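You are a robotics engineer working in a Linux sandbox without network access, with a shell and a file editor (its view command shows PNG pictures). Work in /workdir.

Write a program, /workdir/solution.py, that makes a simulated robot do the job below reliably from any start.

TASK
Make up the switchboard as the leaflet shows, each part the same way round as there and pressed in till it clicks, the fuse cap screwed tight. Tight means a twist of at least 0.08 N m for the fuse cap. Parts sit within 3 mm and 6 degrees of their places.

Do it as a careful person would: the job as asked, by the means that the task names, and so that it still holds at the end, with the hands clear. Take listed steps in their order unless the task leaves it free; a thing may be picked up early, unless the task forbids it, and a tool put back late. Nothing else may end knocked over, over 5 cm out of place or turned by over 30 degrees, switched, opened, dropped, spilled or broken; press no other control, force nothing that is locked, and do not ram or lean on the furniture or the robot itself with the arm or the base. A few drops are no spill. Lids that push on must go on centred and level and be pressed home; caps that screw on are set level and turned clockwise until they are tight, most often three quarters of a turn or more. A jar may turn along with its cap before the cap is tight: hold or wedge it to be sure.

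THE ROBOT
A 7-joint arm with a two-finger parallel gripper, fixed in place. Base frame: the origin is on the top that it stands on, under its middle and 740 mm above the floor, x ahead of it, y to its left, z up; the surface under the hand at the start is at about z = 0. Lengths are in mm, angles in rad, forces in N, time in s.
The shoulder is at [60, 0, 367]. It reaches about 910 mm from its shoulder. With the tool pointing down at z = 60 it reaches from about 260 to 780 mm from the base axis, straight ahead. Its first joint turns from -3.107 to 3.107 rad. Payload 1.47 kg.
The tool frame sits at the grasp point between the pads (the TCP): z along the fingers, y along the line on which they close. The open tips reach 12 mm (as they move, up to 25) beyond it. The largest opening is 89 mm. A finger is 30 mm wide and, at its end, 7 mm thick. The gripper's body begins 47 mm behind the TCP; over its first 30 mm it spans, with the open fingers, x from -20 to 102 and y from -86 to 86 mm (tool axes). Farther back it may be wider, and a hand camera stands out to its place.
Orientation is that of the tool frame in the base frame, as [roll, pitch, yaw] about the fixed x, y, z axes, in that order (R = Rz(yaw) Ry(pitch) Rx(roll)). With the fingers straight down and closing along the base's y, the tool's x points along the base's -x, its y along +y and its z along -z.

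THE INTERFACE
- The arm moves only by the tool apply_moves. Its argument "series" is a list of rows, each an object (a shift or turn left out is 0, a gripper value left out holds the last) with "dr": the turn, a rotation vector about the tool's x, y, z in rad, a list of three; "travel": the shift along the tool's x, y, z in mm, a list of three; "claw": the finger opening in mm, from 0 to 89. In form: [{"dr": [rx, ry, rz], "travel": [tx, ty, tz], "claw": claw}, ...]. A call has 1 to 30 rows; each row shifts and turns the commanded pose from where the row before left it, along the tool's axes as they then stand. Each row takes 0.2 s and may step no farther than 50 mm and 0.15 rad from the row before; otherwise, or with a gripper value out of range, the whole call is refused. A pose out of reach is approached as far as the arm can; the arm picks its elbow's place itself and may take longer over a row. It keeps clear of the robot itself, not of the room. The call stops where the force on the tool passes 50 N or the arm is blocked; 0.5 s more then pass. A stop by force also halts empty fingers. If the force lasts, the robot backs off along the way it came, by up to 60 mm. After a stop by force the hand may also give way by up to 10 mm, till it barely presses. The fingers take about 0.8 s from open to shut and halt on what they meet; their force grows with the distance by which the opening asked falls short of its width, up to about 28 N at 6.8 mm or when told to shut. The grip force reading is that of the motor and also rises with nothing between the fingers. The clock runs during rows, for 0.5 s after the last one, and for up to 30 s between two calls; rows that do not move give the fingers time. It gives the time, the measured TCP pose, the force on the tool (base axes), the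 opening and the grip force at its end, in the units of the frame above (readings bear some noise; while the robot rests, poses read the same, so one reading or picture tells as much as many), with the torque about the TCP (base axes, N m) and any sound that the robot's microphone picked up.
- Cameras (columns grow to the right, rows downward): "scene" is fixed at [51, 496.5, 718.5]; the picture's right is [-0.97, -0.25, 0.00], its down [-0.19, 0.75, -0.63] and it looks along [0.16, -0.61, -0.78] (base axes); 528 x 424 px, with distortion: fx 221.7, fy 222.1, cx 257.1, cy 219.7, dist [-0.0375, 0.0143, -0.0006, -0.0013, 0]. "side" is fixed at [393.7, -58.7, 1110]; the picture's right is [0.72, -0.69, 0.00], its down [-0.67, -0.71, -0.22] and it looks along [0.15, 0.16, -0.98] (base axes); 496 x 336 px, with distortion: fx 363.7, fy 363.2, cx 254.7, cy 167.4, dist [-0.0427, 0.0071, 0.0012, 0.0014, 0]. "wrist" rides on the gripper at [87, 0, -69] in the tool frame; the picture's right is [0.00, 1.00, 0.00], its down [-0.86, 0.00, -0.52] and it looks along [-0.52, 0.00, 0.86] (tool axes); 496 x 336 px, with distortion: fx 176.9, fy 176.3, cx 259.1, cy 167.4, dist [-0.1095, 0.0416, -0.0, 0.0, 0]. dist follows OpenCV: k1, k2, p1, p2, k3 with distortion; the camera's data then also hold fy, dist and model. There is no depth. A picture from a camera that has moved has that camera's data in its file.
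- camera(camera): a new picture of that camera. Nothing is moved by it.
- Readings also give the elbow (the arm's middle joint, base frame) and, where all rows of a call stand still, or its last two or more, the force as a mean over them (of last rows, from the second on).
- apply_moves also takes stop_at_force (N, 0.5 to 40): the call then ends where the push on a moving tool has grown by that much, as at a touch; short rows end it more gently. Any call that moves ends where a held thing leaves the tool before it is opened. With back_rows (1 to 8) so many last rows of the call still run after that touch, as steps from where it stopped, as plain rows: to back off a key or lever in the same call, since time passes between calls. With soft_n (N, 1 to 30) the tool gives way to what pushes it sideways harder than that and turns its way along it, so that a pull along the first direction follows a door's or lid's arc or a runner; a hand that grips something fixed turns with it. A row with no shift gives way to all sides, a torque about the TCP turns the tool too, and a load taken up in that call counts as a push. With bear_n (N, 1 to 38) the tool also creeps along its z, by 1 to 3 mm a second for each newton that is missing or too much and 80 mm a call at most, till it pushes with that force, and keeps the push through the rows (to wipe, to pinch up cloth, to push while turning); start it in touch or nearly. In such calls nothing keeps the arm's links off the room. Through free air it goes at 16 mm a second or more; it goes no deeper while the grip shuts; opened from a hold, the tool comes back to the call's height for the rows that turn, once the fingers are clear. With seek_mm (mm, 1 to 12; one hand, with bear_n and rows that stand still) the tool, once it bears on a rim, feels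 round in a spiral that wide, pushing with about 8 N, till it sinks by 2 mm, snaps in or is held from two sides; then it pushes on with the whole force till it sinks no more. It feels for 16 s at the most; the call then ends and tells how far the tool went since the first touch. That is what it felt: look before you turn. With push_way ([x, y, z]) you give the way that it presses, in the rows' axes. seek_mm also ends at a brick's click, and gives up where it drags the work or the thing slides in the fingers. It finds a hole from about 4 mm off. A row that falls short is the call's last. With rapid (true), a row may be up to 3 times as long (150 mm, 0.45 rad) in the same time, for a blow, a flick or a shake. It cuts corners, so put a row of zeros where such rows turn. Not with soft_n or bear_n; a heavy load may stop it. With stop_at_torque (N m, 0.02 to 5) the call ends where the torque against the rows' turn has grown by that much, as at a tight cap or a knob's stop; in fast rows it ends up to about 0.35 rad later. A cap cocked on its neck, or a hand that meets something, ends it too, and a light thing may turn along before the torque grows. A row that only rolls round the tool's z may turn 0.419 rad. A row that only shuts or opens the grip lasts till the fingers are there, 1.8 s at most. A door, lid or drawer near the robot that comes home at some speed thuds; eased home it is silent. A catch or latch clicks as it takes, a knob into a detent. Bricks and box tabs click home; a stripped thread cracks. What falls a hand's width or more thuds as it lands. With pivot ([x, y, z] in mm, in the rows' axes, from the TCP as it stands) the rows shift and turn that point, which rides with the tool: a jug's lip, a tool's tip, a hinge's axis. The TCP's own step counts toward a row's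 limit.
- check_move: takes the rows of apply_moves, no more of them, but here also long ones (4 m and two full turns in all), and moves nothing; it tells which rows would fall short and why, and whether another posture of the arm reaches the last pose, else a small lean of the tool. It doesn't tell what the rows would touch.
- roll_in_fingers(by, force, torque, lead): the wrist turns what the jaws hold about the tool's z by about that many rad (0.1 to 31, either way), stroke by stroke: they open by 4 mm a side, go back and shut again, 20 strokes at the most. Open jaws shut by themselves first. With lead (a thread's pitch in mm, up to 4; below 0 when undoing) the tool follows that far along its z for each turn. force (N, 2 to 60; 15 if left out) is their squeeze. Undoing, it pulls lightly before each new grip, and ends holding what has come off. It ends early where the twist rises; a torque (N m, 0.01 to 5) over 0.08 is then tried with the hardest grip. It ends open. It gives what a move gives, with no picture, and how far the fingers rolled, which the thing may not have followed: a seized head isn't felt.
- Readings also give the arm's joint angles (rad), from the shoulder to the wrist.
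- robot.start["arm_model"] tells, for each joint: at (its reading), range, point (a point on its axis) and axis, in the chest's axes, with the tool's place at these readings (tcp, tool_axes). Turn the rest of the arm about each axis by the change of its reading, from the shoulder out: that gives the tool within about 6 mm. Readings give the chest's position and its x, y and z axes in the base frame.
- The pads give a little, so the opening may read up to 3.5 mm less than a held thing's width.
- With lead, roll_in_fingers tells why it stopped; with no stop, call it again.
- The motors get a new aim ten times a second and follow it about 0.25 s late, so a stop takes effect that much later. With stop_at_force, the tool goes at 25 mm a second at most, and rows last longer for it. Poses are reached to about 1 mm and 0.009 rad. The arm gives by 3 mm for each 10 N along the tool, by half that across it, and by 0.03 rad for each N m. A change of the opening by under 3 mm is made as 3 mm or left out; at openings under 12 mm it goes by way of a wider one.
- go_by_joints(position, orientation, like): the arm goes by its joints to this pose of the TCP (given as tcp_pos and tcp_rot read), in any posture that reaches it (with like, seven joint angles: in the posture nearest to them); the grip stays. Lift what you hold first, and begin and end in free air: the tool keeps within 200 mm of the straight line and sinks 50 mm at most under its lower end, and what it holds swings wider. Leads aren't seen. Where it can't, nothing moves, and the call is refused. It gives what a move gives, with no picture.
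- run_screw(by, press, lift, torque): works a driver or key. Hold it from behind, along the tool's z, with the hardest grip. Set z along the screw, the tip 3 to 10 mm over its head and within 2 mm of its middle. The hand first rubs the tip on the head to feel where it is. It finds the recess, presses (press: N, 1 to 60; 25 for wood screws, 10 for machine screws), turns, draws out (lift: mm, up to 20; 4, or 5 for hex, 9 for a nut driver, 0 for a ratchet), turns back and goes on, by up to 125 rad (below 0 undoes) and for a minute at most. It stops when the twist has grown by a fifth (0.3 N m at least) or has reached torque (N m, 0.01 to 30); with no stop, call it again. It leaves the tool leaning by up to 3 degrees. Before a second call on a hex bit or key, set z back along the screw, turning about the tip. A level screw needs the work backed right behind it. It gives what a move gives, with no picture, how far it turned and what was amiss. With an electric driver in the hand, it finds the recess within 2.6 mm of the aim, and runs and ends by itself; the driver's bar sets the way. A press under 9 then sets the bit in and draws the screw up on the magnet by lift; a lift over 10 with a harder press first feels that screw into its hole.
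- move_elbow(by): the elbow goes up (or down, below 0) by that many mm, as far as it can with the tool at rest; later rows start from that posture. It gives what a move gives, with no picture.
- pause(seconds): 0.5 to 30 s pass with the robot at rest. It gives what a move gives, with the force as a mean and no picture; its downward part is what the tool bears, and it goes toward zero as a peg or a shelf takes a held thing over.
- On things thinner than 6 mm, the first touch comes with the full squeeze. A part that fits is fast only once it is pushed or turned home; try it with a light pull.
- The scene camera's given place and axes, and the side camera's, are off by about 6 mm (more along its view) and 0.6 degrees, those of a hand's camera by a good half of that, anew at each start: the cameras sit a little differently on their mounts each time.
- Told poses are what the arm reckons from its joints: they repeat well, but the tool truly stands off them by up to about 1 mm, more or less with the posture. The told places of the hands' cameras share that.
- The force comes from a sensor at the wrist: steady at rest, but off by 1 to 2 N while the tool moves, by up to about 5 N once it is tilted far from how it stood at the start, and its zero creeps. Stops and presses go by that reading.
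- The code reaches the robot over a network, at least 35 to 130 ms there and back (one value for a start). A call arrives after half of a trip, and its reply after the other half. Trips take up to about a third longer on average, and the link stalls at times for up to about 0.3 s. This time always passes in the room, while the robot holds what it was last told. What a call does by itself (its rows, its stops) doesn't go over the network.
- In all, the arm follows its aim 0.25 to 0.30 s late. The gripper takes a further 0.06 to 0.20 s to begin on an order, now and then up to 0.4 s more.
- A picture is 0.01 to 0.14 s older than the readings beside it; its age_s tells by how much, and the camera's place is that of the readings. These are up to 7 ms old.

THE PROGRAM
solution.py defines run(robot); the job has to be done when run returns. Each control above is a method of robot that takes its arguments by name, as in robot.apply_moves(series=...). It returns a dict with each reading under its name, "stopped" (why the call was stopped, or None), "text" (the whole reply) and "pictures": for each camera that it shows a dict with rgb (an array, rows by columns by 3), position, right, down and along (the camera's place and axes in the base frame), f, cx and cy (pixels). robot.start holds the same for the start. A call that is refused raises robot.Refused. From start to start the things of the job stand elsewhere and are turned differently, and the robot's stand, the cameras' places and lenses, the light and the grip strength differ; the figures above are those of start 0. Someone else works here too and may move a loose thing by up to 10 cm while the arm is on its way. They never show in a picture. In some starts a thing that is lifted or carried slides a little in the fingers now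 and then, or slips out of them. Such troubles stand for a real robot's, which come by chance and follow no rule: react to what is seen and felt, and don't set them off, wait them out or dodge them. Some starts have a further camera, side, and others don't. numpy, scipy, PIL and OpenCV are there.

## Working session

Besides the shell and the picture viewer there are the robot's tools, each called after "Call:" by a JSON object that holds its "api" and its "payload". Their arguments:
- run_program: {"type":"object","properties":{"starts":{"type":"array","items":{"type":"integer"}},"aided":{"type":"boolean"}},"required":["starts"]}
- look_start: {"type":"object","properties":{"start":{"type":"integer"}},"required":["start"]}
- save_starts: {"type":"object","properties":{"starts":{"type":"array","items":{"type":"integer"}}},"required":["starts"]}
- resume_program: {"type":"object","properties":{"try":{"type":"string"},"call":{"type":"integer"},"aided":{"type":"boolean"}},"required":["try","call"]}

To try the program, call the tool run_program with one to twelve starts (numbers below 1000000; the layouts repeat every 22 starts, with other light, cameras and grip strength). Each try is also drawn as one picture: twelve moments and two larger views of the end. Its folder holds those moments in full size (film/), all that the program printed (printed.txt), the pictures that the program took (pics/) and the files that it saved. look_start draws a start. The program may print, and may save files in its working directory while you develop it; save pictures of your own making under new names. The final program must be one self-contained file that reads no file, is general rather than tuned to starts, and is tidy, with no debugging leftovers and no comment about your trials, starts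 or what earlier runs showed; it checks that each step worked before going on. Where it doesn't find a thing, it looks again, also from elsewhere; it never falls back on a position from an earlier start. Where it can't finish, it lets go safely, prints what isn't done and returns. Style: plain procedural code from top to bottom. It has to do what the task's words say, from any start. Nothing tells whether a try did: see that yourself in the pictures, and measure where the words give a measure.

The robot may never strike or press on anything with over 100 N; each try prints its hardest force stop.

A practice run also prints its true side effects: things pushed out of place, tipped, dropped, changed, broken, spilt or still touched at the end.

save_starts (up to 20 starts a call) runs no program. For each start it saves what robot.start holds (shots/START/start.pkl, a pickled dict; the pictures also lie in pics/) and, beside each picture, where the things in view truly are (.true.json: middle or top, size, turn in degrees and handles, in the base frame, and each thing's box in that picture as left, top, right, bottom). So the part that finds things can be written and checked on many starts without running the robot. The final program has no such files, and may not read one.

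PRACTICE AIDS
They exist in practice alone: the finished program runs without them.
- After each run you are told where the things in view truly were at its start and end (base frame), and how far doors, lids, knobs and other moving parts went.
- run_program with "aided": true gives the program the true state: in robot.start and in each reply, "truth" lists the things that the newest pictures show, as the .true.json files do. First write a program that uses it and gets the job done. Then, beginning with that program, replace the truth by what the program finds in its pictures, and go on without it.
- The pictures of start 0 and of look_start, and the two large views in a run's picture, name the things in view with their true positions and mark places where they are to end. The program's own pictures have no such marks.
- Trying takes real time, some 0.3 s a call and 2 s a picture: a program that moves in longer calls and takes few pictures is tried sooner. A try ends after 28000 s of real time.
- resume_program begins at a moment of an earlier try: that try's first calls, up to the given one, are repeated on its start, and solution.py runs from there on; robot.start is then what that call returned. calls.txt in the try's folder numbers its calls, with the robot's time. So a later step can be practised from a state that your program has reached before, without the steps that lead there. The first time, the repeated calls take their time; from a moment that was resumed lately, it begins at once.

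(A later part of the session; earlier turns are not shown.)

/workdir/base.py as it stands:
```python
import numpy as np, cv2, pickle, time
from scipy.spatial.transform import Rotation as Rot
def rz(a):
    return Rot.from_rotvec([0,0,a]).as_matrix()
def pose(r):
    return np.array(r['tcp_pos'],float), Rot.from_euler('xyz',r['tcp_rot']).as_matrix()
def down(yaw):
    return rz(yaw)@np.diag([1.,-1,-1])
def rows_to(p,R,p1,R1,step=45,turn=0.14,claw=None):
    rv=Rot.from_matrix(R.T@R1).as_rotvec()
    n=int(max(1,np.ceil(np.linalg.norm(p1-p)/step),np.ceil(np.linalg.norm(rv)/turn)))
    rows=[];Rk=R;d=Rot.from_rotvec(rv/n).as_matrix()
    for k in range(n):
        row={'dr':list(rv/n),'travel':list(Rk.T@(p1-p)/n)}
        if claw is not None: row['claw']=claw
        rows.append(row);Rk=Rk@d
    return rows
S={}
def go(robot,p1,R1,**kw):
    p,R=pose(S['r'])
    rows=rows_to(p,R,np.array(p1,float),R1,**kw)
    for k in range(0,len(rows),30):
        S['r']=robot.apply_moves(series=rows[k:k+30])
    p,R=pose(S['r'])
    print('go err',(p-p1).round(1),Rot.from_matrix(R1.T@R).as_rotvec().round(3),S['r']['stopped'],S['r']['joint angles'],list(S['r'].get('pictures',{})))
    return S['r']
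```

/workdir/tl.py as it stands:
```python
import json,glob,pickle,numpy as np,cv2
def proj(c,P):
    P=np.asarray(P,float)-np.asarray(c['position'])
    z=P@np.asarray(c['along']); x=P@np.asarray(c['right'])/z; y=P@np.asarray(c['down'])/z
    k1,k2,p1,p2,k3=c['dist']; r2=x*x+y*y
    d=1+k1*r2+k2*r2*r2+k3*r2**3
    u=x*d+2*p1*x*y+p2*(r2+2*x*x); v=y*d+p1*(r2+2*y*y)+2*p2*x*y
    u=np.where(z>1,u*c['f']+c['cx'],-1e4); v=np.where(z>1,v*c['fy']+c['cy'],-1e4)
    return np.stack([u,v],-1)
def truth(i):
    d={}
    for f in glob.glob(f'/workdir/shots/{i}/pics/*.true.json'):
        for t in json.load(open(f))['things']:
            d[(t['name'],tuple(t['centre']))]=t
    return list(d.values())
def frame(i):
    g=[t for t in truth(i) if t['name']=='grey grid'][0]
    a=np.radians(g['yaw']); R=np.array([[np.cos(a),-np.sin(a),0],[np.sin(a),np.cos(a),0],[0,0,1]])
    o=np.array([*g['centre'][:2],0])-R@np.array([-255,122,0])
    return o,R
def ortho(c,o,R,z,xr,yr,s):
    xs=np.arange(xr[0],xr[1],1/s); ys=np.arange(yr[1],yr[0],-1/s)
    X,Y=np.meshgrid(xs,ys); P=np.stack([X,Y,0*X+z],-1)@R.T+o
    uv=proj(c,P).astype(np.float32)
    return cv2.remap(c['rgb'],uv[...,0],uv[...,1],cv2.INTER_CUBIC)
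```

View /workdir/v/a.png

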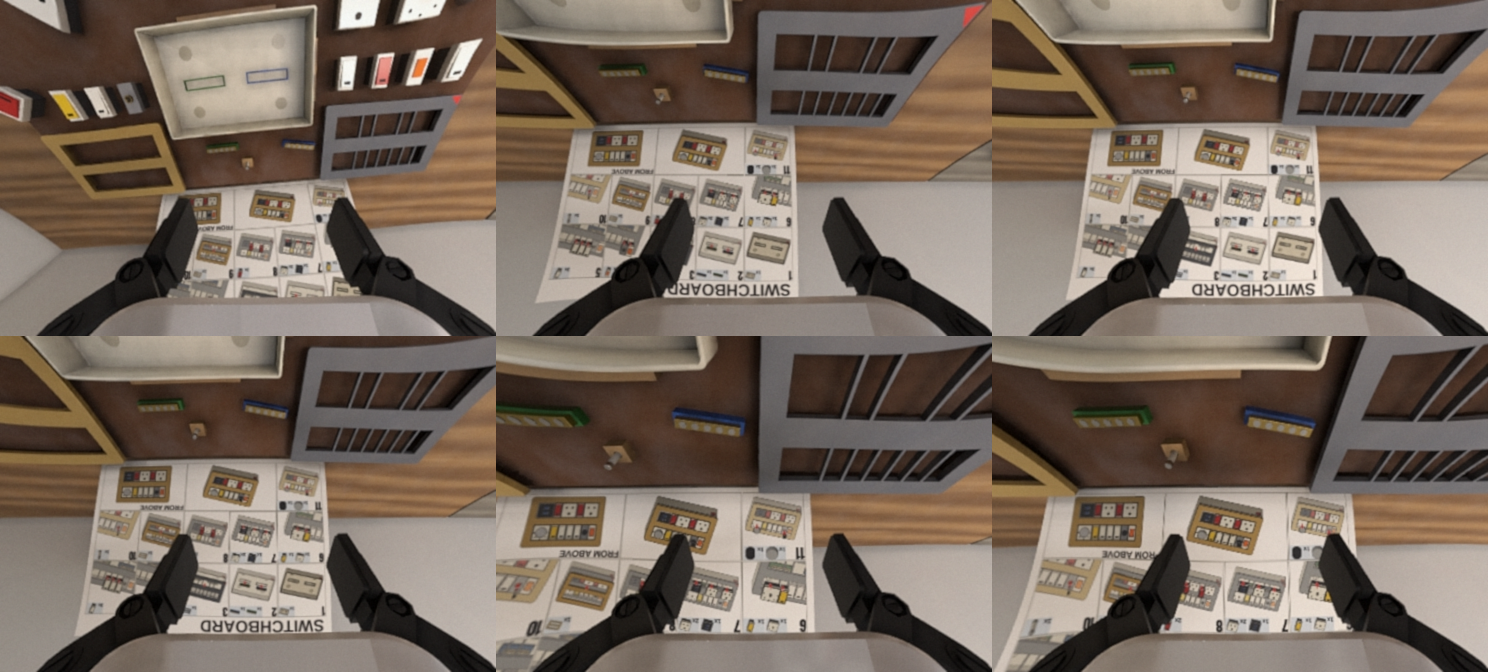

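```bash
cd /workdir; cat >> base.py <<'E'
def rv2m(v):
    return cv2.Rodrigues(np.asarray(v,float))[0]
def m2rv(M):
    return Rot.from_matrix(M).as_rotvec()
ARM={}
def init_arm(start):
    m=start['arm_model']; C=np.array(start['chest axes']).T; c=np.array(start['chest position'])
    ARM.update(at=np.array(m['at']),rng=np.array(m['range']),pt=np.array(m['point'])@C.T+c,ax=np.array(m['axis'])@C.T,tcp=C@m['tcp']+c,R=C@np.array(m['tool_axes']).T)
    ARM['ax']/=np.linalg.norm(ARM['ax'],axis=1)[:,None]
    ARM['R']=Rot.from_matrix(ARM['R']).as_matrix()
def fk(q):
    R=np.eye(3);t=np.zeros(3);pts=[];axs=[]
    for i in range(7):
        pts.append(R@ARM['pt'][i]+t);axs.append(R@ARM['ax'][i])
        Q=rv2m(ARM['ax'][i]*(q[i]-ARM['at'][i]))
        t=t+R@(ARM['pt'][i]-Q@ARM['pt'][i]);R=R@Q
    return R@ARM['tcp']+t,R@ARM['R'],np.array(pts),np.array(axs)
def ik(p,R,q0,it=60):
    q=np.array(q0,float)
    for k in range(it):
        t,M,pts,axs=fk(q)
        e=np.r_[(p-t)/300,m2rv(R@M.T)]
        J=np.vstack([np.cross(axs,t-pts).T/300,axs.T])
        Ji=J.T@np.linalg.inv(J@J.T+1e-3*np.eye(6))
        n=np.zeros(7); n[2]=-0.3*q[2]
        dq=Ji@e+(np.eye(7)-Ji@J)@n*(k<it-15)
        q=np.clip(q+dq*min(1,0.4/max(1e-9,abs(dq).max())),ARM['rng'][:,0]+.02,ARM['rng'][:,1]-.02)
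    t,M,_,_=fk(q)
    return q,np.linalg.norm(p-t)+100*np.linalg.norm(m2rv(R@M.T))
def posture(p,R):
    az=np.arctan2(p[1],p[0]-60); best=None
    for q5,q6 in((0,1.2),(1.5,1.2),(-1.5,1.2)):
      for q7 in(0,-2,2):
        q,e=ik(p,R,[az,0,0,1.2,q5,q6,q7])
        c=e*10+abs(q[2])+0.3*abs(q[4])+0.1*abs(q[6])
        if best is None or c<best[0]: best=(c,q,e)
      if best[2]<0.5: break
    return best[1],best[2]
def jump(robot,p,R):
    p=np.array(p,float);q,e=posture(p,R)
    try:
        S['r']=robot.go_by_joints(position=list(p),orientation=list(Rot.from_matrix(R).as_euler('xyz')),like=list(q))
    except robot.Refused as x:
        print('refused',x,q.round(2),e); return
    pp,RR=pose(S['r'])
    print('jump',round(e,1),q.round(2),S['r']['joint angles'],(pp-p).round(1),S['r']['time'],S['r']['stopped'])
E
python3 - <<'E'
exec(open('/workdir/base.py').read())
s=pickle.load(open('/workdir/shots/14/start.pkl','rb'));init_arm(s)
t,R,pts,axs=fk(np.zeros(7));print(t.round(1),R.round(2),pts.round(1),axs.round(2))
t,R,_,_=fk([1.948, -1.845, -1.054, 2.04, -1.595, 2.149, -3.06]);print(t,Rot.from_matrix(R).as_euler('xyz'))
for z in(20,60,120,200):
  for tilt in(0,0.2,0.4,0.6,0.8):
    for r in range(700,1100,10):
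        q,e=ik(np.array([r,0,z]),rv2m([0,-tilt,0])@down(0),[0,0.5,0,2,0,1.2,0])
        if e>1: print(z,tilt,r-10,q.round(2));break
for z in(20,60,120,200):
    for r in range(400,100,-10):
        q,e=ik(np.array([r,0,z]),down(0),[0,0,0,1,0,1.2,0])
        if e>1: print(z,r+10,q.round(2));break
E
cat base.py > solution.py; cat >> solution.py <<'E'
def run(robot):
    S['r']=robot.start; init_arm(robot.start)
    K=rz(np.radians(-45)); o=np.array([501,-121,0.])
    pics=[]
    def shot():
        r=robot.camera(camera='wrist'); pics.append((r['pictures']['wrist'],S['r']['tcp_pos'],S['r']['tcp_rot']))
    jump(robot,[400,0,330],down(0)); shot()
    R=K@rv2m([1.0,0,0])@down(np.pi/2)
    jump(robot,o+K@[0,120,260],R); shot()
    for y,z in [(150,190),(160,110)]:
      for x in (-140,0,140):
        jump(robot,o+K@[x,y,z],R); shot()
    pickle.dump(pics,open('pics.pkl','wb'))
E
```

```text
[-4.0900e+01 -1.0000e-01  1.2493e+03] [[-1.  0. -0.]
 [-0. -1. -0.]
 [-0. -0.  1.]] [[ 6.0200e+01 -1.0000e-01  3.6710e+02]
 [ 6.0200e+01 -1.0000e-01  3.6710e+02]
 [ 6.0200e+01 -1.0000e-01  6.6020e+02]
 [ 1.1270e+02 -2.0000e-01  6.6010e+02]
 [ 3.5200e+01 -2.0000e-01  1.0026e+03]
 [ 3.5200e+01 -2.0000e-01  1.0026e+03]
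 [-4.0900e+01 -1.0000e-01  1.0995e+03]] [[ 0.  0.  1.]
 [-0.  1.  0.]
 [-0. -0.  1.]
 [-0.  1.  0.]
 [-0. -0.  1.]
 [-0.  1.  0.]
 [-0. -0.  1.]]
[524.43379351 -54.6571017  251.15148036] [ 3.13539602e+00 -3.13700287e-04 -2.45498090e+00]
20 0 770 [ 0.    1.55 -0.    0.39  0.    1.19 -0.  ]
20 0.2 820 [ 0.    1.54 -0.    0.46  0.    0.93 -0.  ]
20 0.4 850 [ 0.    1.64 -0.    0.38  0.    0.72 -0.  ]
20 0.6 880 [ 0.    1.72 -0.    0.34  0.    0.49 -0.  ]
20 0.8 890 [ 0.    1.72 -0.    0.47  0.    0.16 -0.  ]
60 0 780 [ 0.    1.44 -0.    0.49  0.    1.21 -0.  ]
60 0.2 820 [ 0.    1.52 -0.    0.4   0.    1.02 -0.  ]
60 0.4 860 [ 0.    1.51 -0.    0.49  0.    0.74 -0.  ]
60 0.6 890 [ 0.    1.58 -0.    0.47  0.    0.49 -0.  ]
60 0.8 910 [ 0.    1.69 -0.    0.39  0.    0.26 -0.  ]
120 0 780 [ 0.    1.34 -0.    0.49  0.    1.3  -0.  ]
120 0.2 830 [ 0.    1.38 -0.    0.48  0.    1.08 -0.  ]
120 0.4 870 [ 0.    1.43 -0.    0.48  0.    0.83 -0.  ]
120 0.6 900 [ 0.    1.47 -0.    0.51  0.    0.56 -0.  ]
120 0.8 920 [ 0.    1.64 -0.    0.31  0.    0.39 -0.  ]
200 0 780 [ 0.    1.23 -0.    0.47  0.    1.43 -0.  ]
200 0.2 830 [ 0.    1.27 -0.    0.46  0.    1.21 -0.  ]
200 0.4 870 [ 0.    1.28 -0.    0.52  0.    0.94 -0.  ]
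200 0.6 910 [ 0.    1.39 -0.    0.43  0.    0.72 -0.  ]
200 0.8 930 [ 0.    1.5  -0.    0.34  0.    0.5  -0.  ]
20 240 [ 0.    0.45 -0.    3.14  0.   -0.45  0.  ]
60 270 [ 0.    0.08 -0.    3.14 -0.   -0.09  0.  ]
120 280 [ 0.   -0.39 -0.    3.14  0.    0.37  0.  ]
200 260 [ 0.   -0.98 -0.    3.14  0.    0.97  0.  ]
```

Call:
{"api": "run_program", "payload": {"starts": [14]}}

```text
start 14: the program ran to its end; ended at 20 s after 16 calls; force stops 0; side effects: none; picture: runs/005_start14/film.png
truly, at the start (base frame, mm): neutral bar middle [514.0, 32.0, 21.0], turned 124.0 degrees; earth bar middle [609.0, -74.0, 21.0], turned -45.0 degrees; grey grid middle [407.0, 146.0, 26.0], turned -45.0 degrees; indicator lamp middle [310.0, 71.0, 29.0], turned -45.0 degrees; fuse holder middle [618.0, -238.0, 30.0], turned -45.0 degrees; light switch middle [385.0, -4.0, 30.0], turned -45.0 degrees; light switch middle [272.0, 108.0, 30.0], turned -45.0 degrees; light switch middle [655.0, -275.0, 30.0], turned -45.0 degrees; bell push middle [693.0, -313.0, 30.0], turned -45.0 degrees; fan regulator middle [272.0, -1.0, 32.0], turned -45.0 degrees; socket module middle [326.0, -56.0, 28.0], turned -45.0 degrees; socket module middle [572.0, -357.0, 28.0], turned 14.0 degrees; charger module middle [430.0, -266.0, 16.0], turned 172.0 degrees; power switch middle [347.0, 33.0, 30.0], turned -45.0 degrees; power switch middle [743.0, -371.0, 30.0], turned 90.0 degrees; gold face plate middle [768.0, -215.0, 28.0], turned -45.0 degrees
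truly, at the end (base frame, mm): cartridge fuse middle [604.0, -18.0, 28.0], turned -45.0 degrees; neutral bar middle [514.0, 32.0, 21.0], turned 124.0 degrees; earth bar middle [609.0, -74.0, 21.0], turned -45.0 degrees; grey grid middle [407.0, 146.0, 26.0], turned -45.0 degrees; indicator lamp middle [310.0, 71.0, 29.0], turned -45.0 degrees; fuse holder middle [618.0, -238.0, 30.0], turned -45.0 degrees; light switch middle [385.0, -4.0, 30.0], turned -45.0 degrees; light switch middle [272.0, 108.0, 30.0], turned -45.0 degrees; light switch middle [655.0, -275.0, 30.0], turned -45.0 degrees; bell push middle [693.0, -313.0, 30.0], turned -45.0 degrees; fan regulator middle [272.0, -1.0, 32.0], turned -45.0 degrees; socket module middle [326.0, -56.0, 28.0], turned -45.0 degrees; socket module middle [572.0, -357.0, 28.0], turned 14.0 degrees; charger module middle [430.0, -266.0, 16.0], turned 172.0 degrees; power switch middle [347.0, 33.0, 30.0], turned -45.0 degrees; power switch middle [743.0, -371.0, 30.0], turned 90.0 degrees
jump 0.0 [ 0.   -0.45 -0.    2.46  0.    1.13  0.  ] [0.0, -0.445, 0.0, 2.461, 0.0, 1.124, 0.002] [ 0.1 -0.  -0.1] 3.6 None
jump 0.0 [-0.33  0.16 -0.    2.29  1.49  0.86 -2.28] [-0.325, 0.161, -0.009, 2.285, 1.485, 0.866, -2.279] [-0.4  0.1 -0.1] 7.2 None
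jump 0.0 [-0.04  0.1  -0.    2.59  1.99  0.74 -2.65] [-0.024, 0.101, -0.016, 2.588, 1.99, 0.749, -2.648] [-0.4  0.  -0.3] 8.8 None
jump 0.0 [-0.26  0.37 -0.    2.21  1.66  0.82 -2.46] [-0.257, 0.367, -0.009, 2.213, 1.667, 0.824, -2.459] [-0.1  0.1  0.2] 11.1 None
jump 0.0 [-0.4   0.68 -0.    1.72  1.4   0.91 -2.22] [-0.41, 0.679, 0.012, 1.717, 1.393, 0.904, -2.22] [-0.7 -0.1  0.1] 13.5 None
jump 0.0 [-0.04  0.4  -0.    2.49  2.16  0.84 -2.89] [-0.033, 0.398, -0.012, 2.487, 2.154, 0.848, -2.883] [ 0.7 -0.2  0. ] 16.2 None
jump 0.0 [-0.25  0.6  -0.    2.12  1.8   0.84 -2.64] [-0.244, 0.602, -0.007, 2.115, 1.799, 0.843, -2.642] [ 0.5 -0.5 -0.5] 17.8 None
jump 0.0 [-0.38  0.87 -0.    1.63  1.49  0.89 -2.35] [-0.391, 0.874, 0.009, 1.62, 1.48, 0.888, -2.342] [ 0.1 -1.5  0.1] 19.4 None
```

```bash
cd /workdir; python3 - <<'E'
import cv2,glob,numpy as np
f=sorted(glob.glob('/workdir/runs/005_start14/pics/*wrist.png'))
ims=[cv2.imread(x) for x in f[-8:]]
cv2.imwrite('/workdir/v/a.png',np.vstack([np.hstack(ims[2:5]),np.hstack(ims[5:8])]))
E
```

```text
(no output)
```

View /workdir/v/a.png

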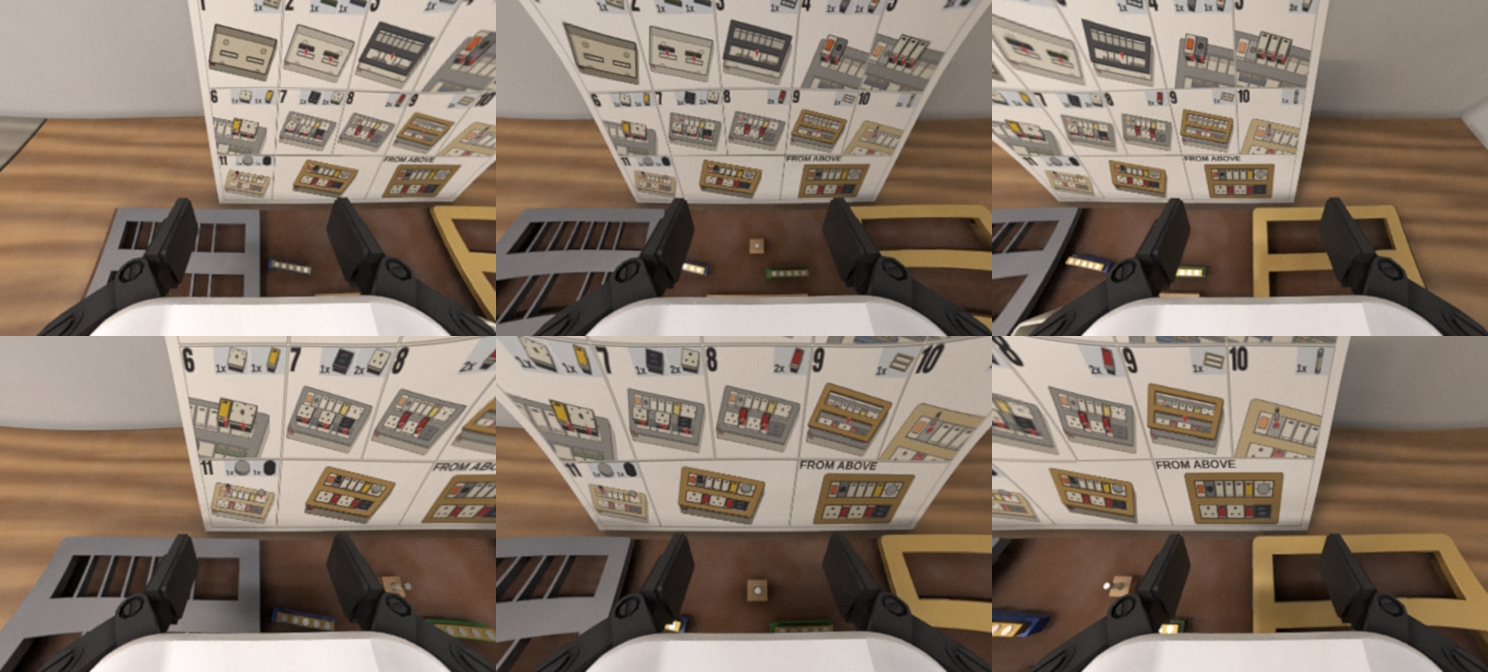

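```bash
cd /workdir; python3 - <<'E'
from tl import *
pics=pickle.load(open('runs/005_start14/pics.pkl','rb'))
o,K=frame(14)
# find plane by photoconsistency
def plane(c,y0,lean,xr,vr,s):
    X,V=np.meshgrid(np.arange(xr[0],xr[1],1/s),np.arange(vr[1],vr[0],-1/s))
    P=np.stack([X,y0+V*np.sin(lean),V*np.cos(lean)],-1)@K.T+o
    uv=proj(c,P).astype(np.float32)
    return cv2.remap(c['rgb'],uv[...,0],uv[...,1],cv2.INTER_LANCZOS4)
best=[]
for y0 in range(195,260,3):
  for lean in np.arange(0,0.6,0.04):
    a=[plane(pics[k][0],y0,lean,(-60,120),(40,190),1).mean(2) for k in (3,6,7)]
    best.append((np.std(a,0).mean(),y0,lean))
best.sort();print(best[:3]);_,y0,lean=best[0]
cv2.imwrite('v/a.png',np.vstack([np.hstack([plane(pics[6][0],y0,lean,(-110,60),(0,120),4),plane(pics[7][0],y0,lean,(60,220),(0,120),4)]),np.hstack([plane(pics[5][0],y0,lean,(-220,0),(80,220),3),plane(pics[7][0],y0,lean,(0,220),(80,220),3)]),np.hstack([plane(pics[2][0],y0,lean,(-220,0),(190,310),3),plane(pics[4][0],y0,lean,(0,220),(190,310),3)])])[...,::-1])
E
```

```text
[(np.float64(9.481377308025166), 210, np.float64(0.52)), (np.float64(9.573132711413784), 213, np.float64(0.52)), (np.float64(9.583363112593124), 207, np.float64(0.56))]
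```

View /workdir/v/a.png

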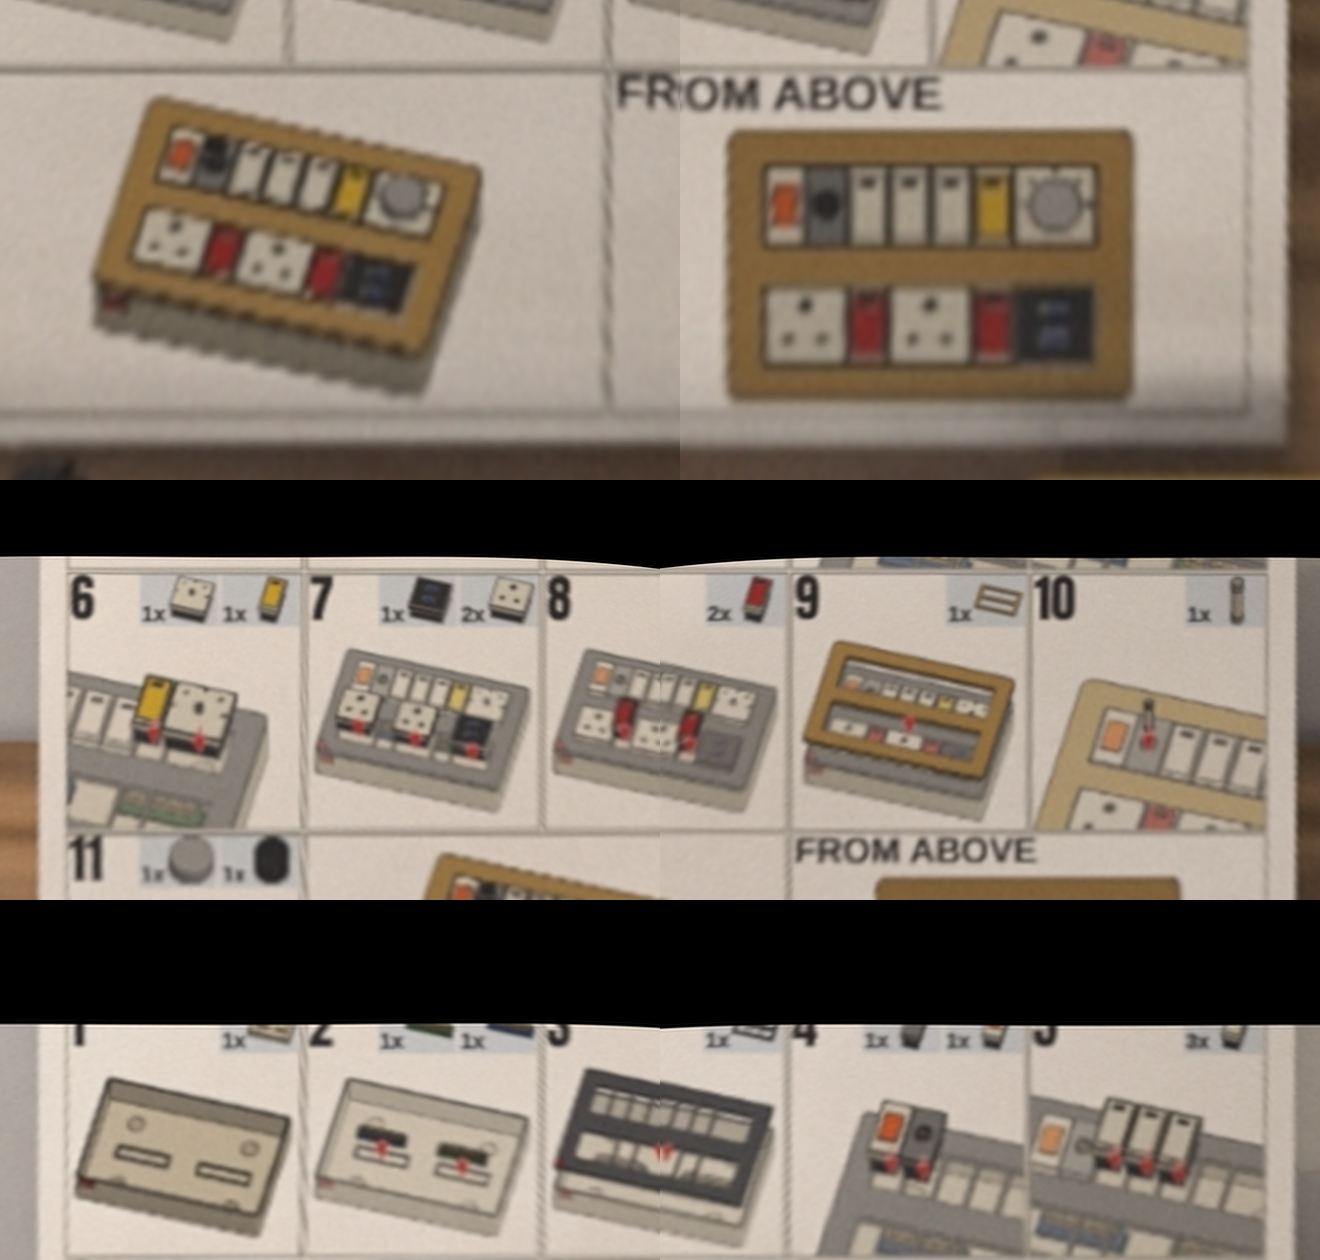

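```bash
cd /workdir; cat base.py > solution.py; cat >> solution.py <<'E'
CAMP=np.array([87,0,-69.])
def run(robot):
    S['r']=robot.start; init_arm(robot.start)
    K=rz(np.radians(-45)); o=np.array([501,-121,0.])
    pics=[]
    def shot():
        r=robot.camera(camera='wrist'); pics.append((r['pictures']['wrist'],S['r']['tcp_pos'],S['r']['tcp_rot']))
    jump(robot,[400,0,330],down(0))
    def view(x,y,ztcp,yaw,back=25):
        # the camera's foot point lies 'back' mm beyond the target
        R=K@down(yaw)
        p=o+K@[x,y,ztcp]-R[:,0]*(87-back)
        jump(robot,p,R); shot()
    P=np.pi/2
    for x,y,z in [(-315,0,70),(-271,0,70),(-218,0,70),(-165,0,75),(165,0,75),(218,0,70),(271,0,70),(340,0,70),(-315,-78,70),(-247,-78,75),(-170,-78,75),(217,-117,70),(52,-153,60),(303,-150,60),(0,145,70),(-100,117,70),(43,110,70)]:
        view(x,y,z,P if x<0 else 0.6*P if y<-50 else P)
    for x,y,z in [(-50,0,90),(50,0,90),(-300,120,80),(-210,120,80),(210,120,80),(290,120,80)]:
        view(x,y,z,P)
    pickle.dump(pics,open('pics.pkl','wb'))
E
```

```text
(no output)
```

Call:
{"api": "run_program", "payload": {"starts": [14], "aided": true}}

```text
start 14: the program ran to its end; ended at 42 s after 47 calls; force stops 0; side effects: none; picture: runs/006_start14/film.png
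truly, at the start (base frame, mm): neutral bar middle [514.0, 32.0, 21.0], turned 124.0 degrees; earth bar middle [609.0, -74.0, 21.0], turned -45.0 degrees; grey grid middle [407.0, 146.0, 26.0], turned -45.0 degrees; indicator lamp middle [310.0, 71.0, 29.0], turned -45.0 degrees; fuse holder middle [618.0, -238.0, 30.0], turned -45.0 degrees; light switch middle [385.0, -4.0, 30.0], turned -45.0 degrees; light switch middle [272.0, 108.0, 30.0], turned -45.0 degrees; light switch middle [655.0, -275.0, 30.0], turned -45.0 degrees; bell push middle [693.0, -313.0, 30.0], turned -45.0 degrees; fan regulator middle [272.0, -1.0, 32.0], turned -45.0 degrees; socket module middle [326.0, -56.0, 28.0], turned -45.0 degrees; socket module middle [572.0, -357.0, 28.0], turned 14.0 degrees; charger module middle [430.0, -266.0, 16.0], turned 172.0 degrees; power switch middle [347.0, 33.0, 30.0], turned -45.0 degrees; power switch middle [743.0, -371.0, 30.0], turned 90.0 degrees; gold face plate middle [768.0, -215.0, 28.0], turned -45.0 degrees
truly, at the end (base frame, mm): neutral bar middle [412.0, 147.0, 21.0], turned 125.0 degrees; earth bar middle [507.0, 41.0, 21.0], turned -45.0 degrees; grey grid middle [302.0, 260.0, 26.0], turned -44.0 degrees; indicator lamp middle [207.0, 183.0, 29.0], turned -43.0 degrees; fuse holder middle [518.0, -121.0, 30.0], turned -44.0 degrees; light switch middle [283.0, 109.0, 30.0], turned -44.0 degrees; light switch middle [169.0, 220.0, 30.0], turned -44.0 degrees; light switch middle [555.0, -159.0, 30.0], turned -44.0 degrees; bell push middle [592.0, -197.0, 30.0], turned -44.0 degrees; fan regulator middle [169.0, 110.0, 32.0], turned -44.0 degrees; socket module middle [225.0, 57.0, 28.0], turned -44.0 degrees; socket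 module middle [477.0, -241.0, 28.0], turned 15.0 degrees; charger module middle [430.0, -266.0, 16.0], turned 172.0 degrees; power switch middle [245.0, 147.0, 30.0], turned -44.0 degrees; power switch middle [643.0, -255.0, 30.0], turned 91.0 degrees; gold face plate middle [666.0, -100.0, 28.0], turned -45.0 degrees
01  0.13 -0.95] [-0.12, 0.124, -0.035, 2.887, 0.065, 0.136, -1.004] [ 0.   0.2 -0.3] 10.7 None
jump 0.0 [-0.5   0.75  0.    1.73 -0.    0.66 -1.29] [-0.51, 0.752, 0.009, 1.728, -0.009, 0.66, -1.281] [ 0.1 -0.5  0.6] 13.2 None
jump 0.0 [-0.53  0.91  0.    1.44 -0.    0.78 -1.31] [-0.532, 0.915, 0.009, 1.442, -0.009, 0.787, -1.306] [ 0.2 -0.2  0.2] 14.6 None
jump 0.0 [-0.54  1.12  0.    1.06 -0.    0.96 -1.33] [-0.55, 1.119, 0.009, 1.056, -0.01, 0.967, -1.326] [-0.5 -0.4  0. ] 16.1 None
refused it found no way there; nothing moved [-0.57  1.51 -0.    0.33  0.    1.29 -1.35] 31.016129758089775
refused it found no way there; nothing moved [-0.06  0.04 -0.47  3.1  -2.16 -0.02  0.85] 0.1278395867182798
refused it found no way there; nothing moved [-0.35 -0.11 -0.22  3.14 -0.72  0.04 -0.63] 58.21856334961979
jump 0.0 [-0.42  0.04  0.    3.03 -0.    0.07 -1.21] [-0.468, 0.04, 0.037, 3.026, -0.023, 0.073, -1.192] [ 0.3 -0.1  0.3] 20.4 None
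jump 0.0 [-0.68  0.75 -0.    1.75  0.    0.64 -0.84] [-0.674, 0.752, -0.01, 1.749, 0.014, 0.642, -0.85] [ 0.2 -0.3  0.1] 22.9 None
jump 0.0 [-0.75  0.42  0.02  2.44 -0.02  0.28 -0.87] [-0.747, 0.415, 0.014, 2.442, -0.017, 0.281, -0.876] [ 0.1 -0.   0.6] 24.7 None
jump 0.0 [-0.75  1.03 -0.    1.25  0.    0.86 -0.9 ] [-0.756, 1.035, 0.012, 1.25, -0.014, 0.859, -0.899] [-0.2  0.2 -0.5] 27.1 None
jump 0.0 [-0.12  0.57 -0.    2.1   0.01  0.47 -0.91] [-0.12, 0.545, -0.031, 2.08, -0.037, 0.459, -0.892] [ 16.7 -21.   19.4] 29.2 None
jump 0.0 [-0.02  0.38 -0.01  2.46  0.01  0.3  -0.82] [-0.045, 0.367, 0.0, 2.45, -0.035, 0.298, -0.799] [ 9.6 -6.9  6.9] 30.6 None
jump 0.0 [-0.23  0.6   0.    2.04 -0.01  0.5  -1.01] [-0.241, 0.606, 0.012, 2.026, -0.01, 0.517, -1.009] [ 0.3  0.2 -0.3] 32.2 None
jump 0.0 [-0.35  0.26  0.    2.56 -0.    0.32 -1.13] [-0.354, 0.26, 0.009, 2.559, -0.003, 0.325, -1.129] [-0.7 -0.  -0.3] 33.9 None
jump 0.0 [-0.44  0.46  0.    2.22 -0.    0.47 -1.22] [-0.431, 0.459, -0.003, 2.21, 0.003, 0.476, -1.222] [0.4 0.1 0. ] 35.3 None
jump 0.0 [ 0.46  0.13 -0.    2.84  0.    0.17 -0.33] [0.443, 0.127, 0.01, 2.841, -0.014, 0.173, -0.319] [-0.5  0.2 -0.2] 37.6 None
jump 0.0 [ 0.21  0.21 -0.    2.71  0.    0.23 -0.58] [0.23, 0.208, -0.024, 2.705, 0.028, 0.232, -0.606] [ 0.2 -0.4 -0.1] 39.0 None
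jump 0.0 [-0.35  1.02  0.    1.22 -0.    0.91 -1.13] [-0.34, 1.019, -0.012, 1.211, 0.014, 0.913, -1.143] [-0.1 -0.5 -0.2] 41.7 None
refused it found no way there; nothing moved [-0.39  1.43 -0.    0.44  0.    1.26 -1.18] 19.13774694082732
```

```bash
cd /workdir; head -5 runs/006_start14/printed.txt; python3 - <<'E'
import cv2,glob,numpy as np,pickle
p=pickle.load(open('/workdir/runs/006_start14/pics.pkl','rb'))
ims=[x[0]['rgb'][...,::-1] for x in p]
cr=[cv2.resize(ims[k][0:200,130:390],None,fx=2,fy=2,interpolation=cv2.INTER_CUBIC) for k in (0,2,3,4,5,6,10,11,12)]
cv2.imwrite('/workdir/v/a.png',np.vstack([np.hstack(cr[3*k:3*k+3]) for k in range(3)]))
cv2.imwrite('/workdir/v/b.png',np.vstack([np.hstack([ims[j] for j in k]) for k in ((1,13,14),(15,16,17),(19,20,21))]))
E
```

```text
jump 0.0 [ 0.   -0.45 -0.    2.46  0.    1.13  0.  ] [0.0, -0.445, 0.0, 2.461, 0.0, 1.124, 0.002] [ 0.1 -0.  -0.1] 3.6 None
jump 0.0 [-0.08  0.02  0.03  3.13 -1.07  0.    0.24] [-0.105, 0.01, 0.052, 3.129, -1.061, -0.002, 0.225] [-0.3 -0.1  0.2] 5.8 None
jump 0.0 [ 0.13  0.01 -0.    3.14 -0.01 -0.   -0.65] [0.003, 0.014, 0.103, 3.135, -0.054, -0.007, -0.623] [ 0.3 -0.1 -0.5] 8.0 None
jump 0.0 [-0.02  0.07 -0.02  3.02  0.03  0.05 -0.85] [-0.028, 0.073, 0.005, 3.019, 0.08, 0.051, -0.885] [-0.   0.2  0.2] 9.4 None
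jump 0.0 [-0.18  0.12  0.01  2.89 -0.01  0.13 -0.95] [-0.12, 0.124, -0.035, 2.887, 0.065, 0.136, -1.004] [ 0.   0.2 -0.3] 10.7 None
```

View /workdir/v/a.png

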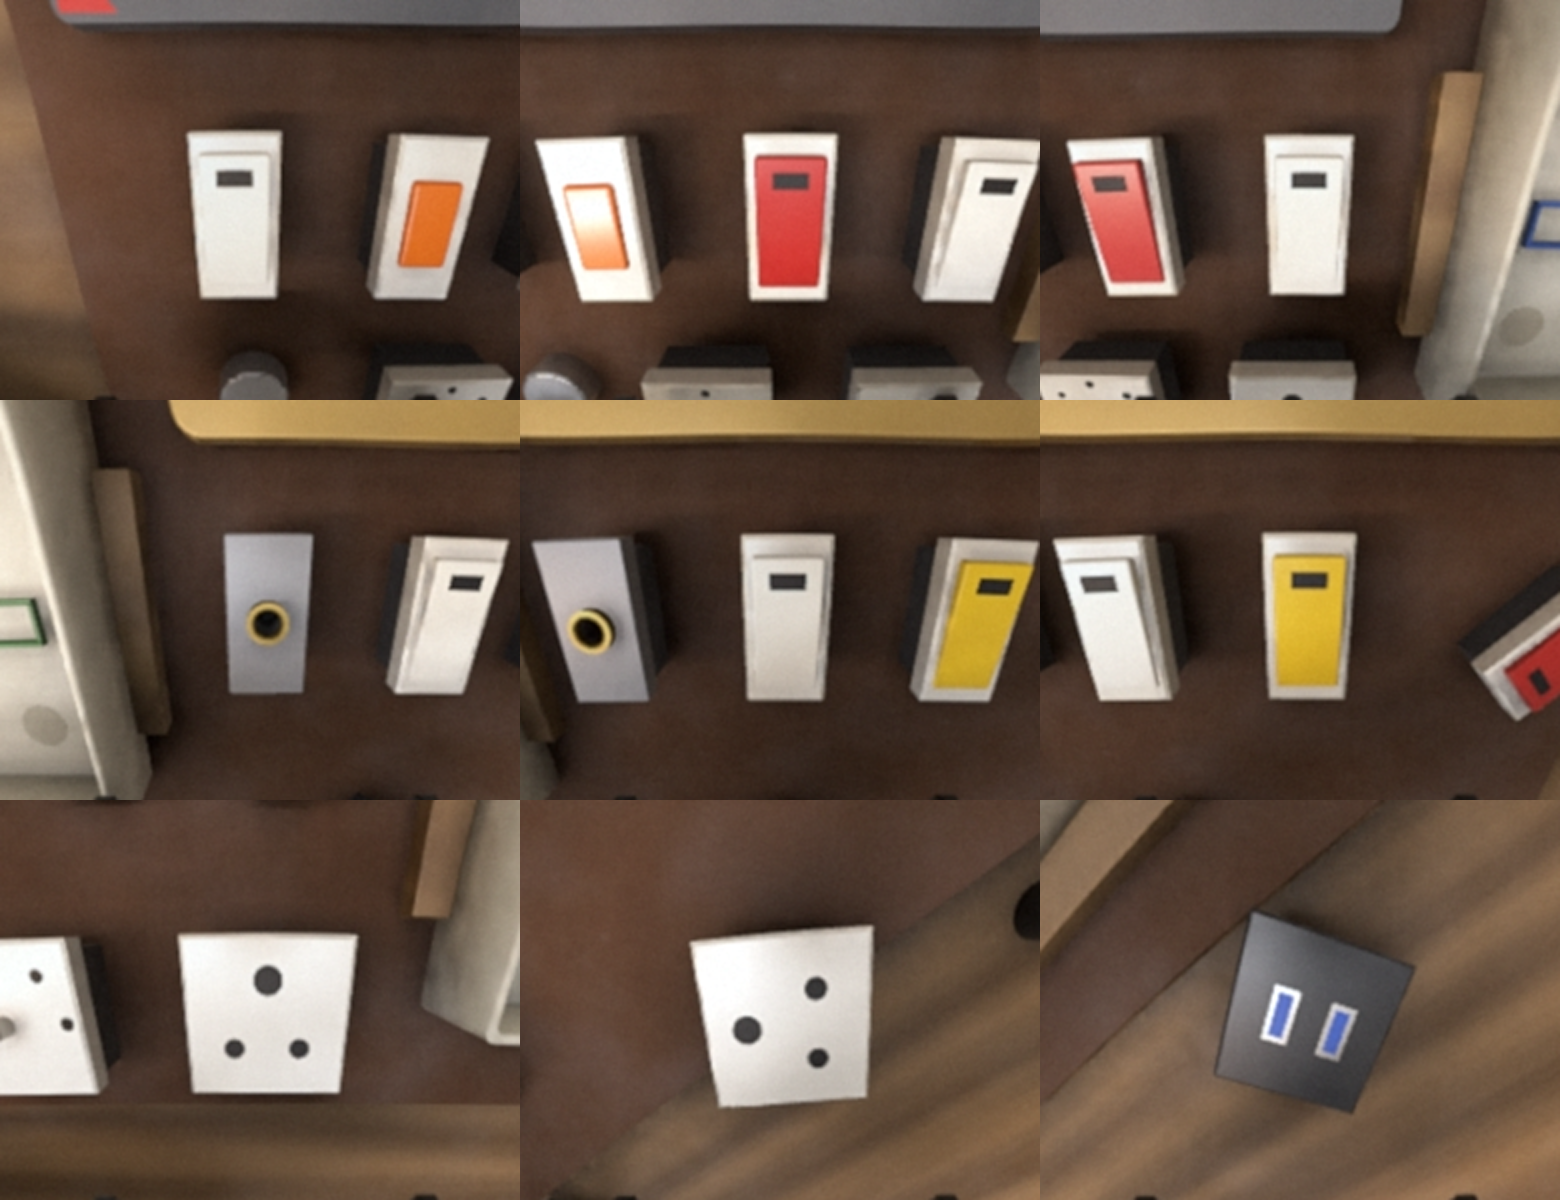

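View /workdir/v/b.png

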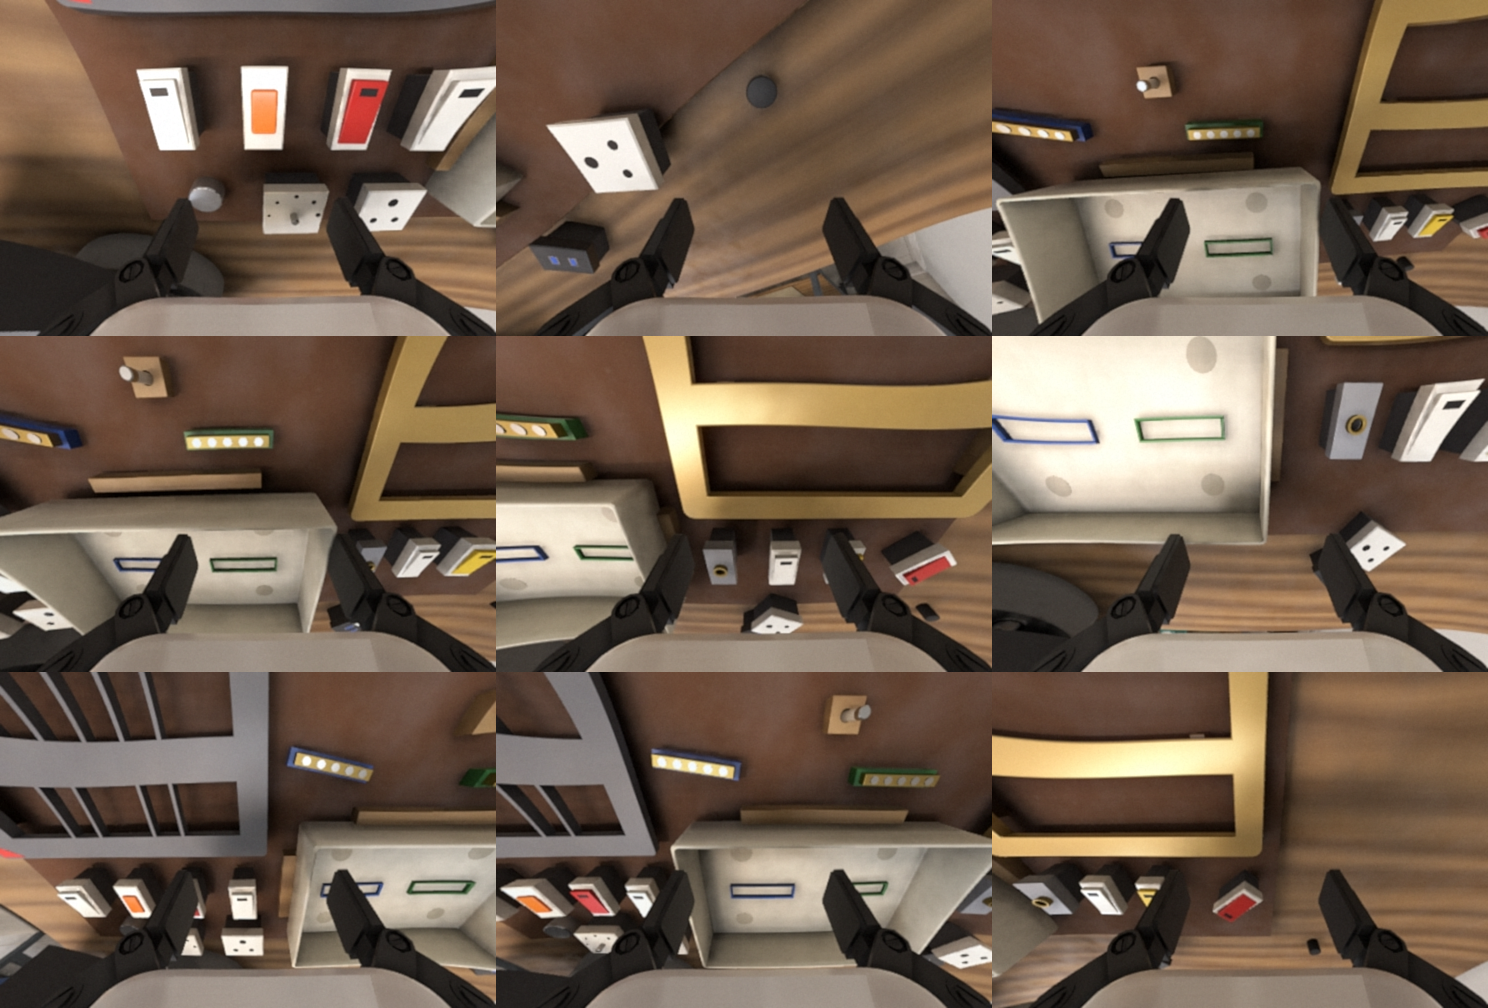

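```bash
cd /workdir; cat base.py > solution.py; cat >> solution.py <<'E'
def run(robot):
    S['r']=robot.start; init_arm(robot.start)
    K=rz(np.radians(-45)); o=np.array([501,-121,0.])
    pics=[]; seen={}
    def shot():
        r=robot.camera(camera='wrist'); pics.append((r['pictures']['wrist'],S['r']['tcp_pos'],S['r']['tcp_rot']))
        for t in r.get('truth',[]): seen[(t['name'],tuple(t['centre']))]=t
    jump(robot,[400,0,330],down(0))
    def view(x,y,z,dist,yaw,tx=0,ty=0,ang=0.2):
        R=K@down(yaw)@rv2m([tx,ty,0])
        d=R@np.array([-np.sin(ang),0,np.cos(ang)])
        p=o+K@[x,y,z]-d*dist-R@[87,0,-69]
        pp,RR=pose(S['r'])
        if np.linalg.norm(p-pp)>120 and min(p[2],pp[2])<110:
            go(robot,[pp[0],pp[1],max(pp[2],130)],RR); go(robot,[p[0],p[1],max(p[2],130)],R)
        go(robot,p,R); shot()
    P=np.pi/2
    for yaw,tx,ty in [(P,0,0),(P,0.4,0),(P,-0.4,0),(P,0,0.4),(P,0,-0.3),(0,0,0.2),(-P,0,0.2),(-P,0.3,0.2),(0,0,0),(2*P,0,0.2)]:
        if yaw==2*P: view(0,0,30,230,P)
        view(0,0,30,230 if ty>=0 else 240,yaw,tx,ty,0.3)
    view(0,0,30,230,P)
    for yaw,tx,ty in [(P,0,0.2),(0,0,0.2),(P,0.3,0.2),(P,-0.3,0.3)]:
        view(-255,122,30,170,yaw,tx,ty,0.25)
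    view(0,0,30,230,P)
    for yaw,tx,ty in [(P,0,0.2),(0,0,0.2),(P,0.3,0.2)]:
        view(255,122,30,170,yaw,tx,ty,0.25)
    view(0,145,30,130,P,0,0.0,0.1)
    view(0,145,30,130,P,0,0.5,0.5)
    view(-280,-78,30,140,P/2,0,0.3,0.3)
    view(-280,-78,30,140,P/2,0,0.5,0.3)
    for k in range(3):
        S['r']=robot.apply_moves(series=[{}]*2); print(S['r']['tcp_pos'],S['r']['tcp_rot'])
    for k in range(6):
        S['r']=robot.apply_moves(series=[{'travel':[0.3,0,0],'dr':[0,0,0.003]}]); print(S['r']['tcp_pos'],S['r']['tcp_rot'])
    for t in seen.values():
        if any(w in t['name'] for w in('cap','knob','box','cartr','board','mat')): print(t)
    print({t['name'] for t in seen.values()})
    pickle.dump(pics,open('pics.pkl','wb'))
E
```

```text
(no output)
```

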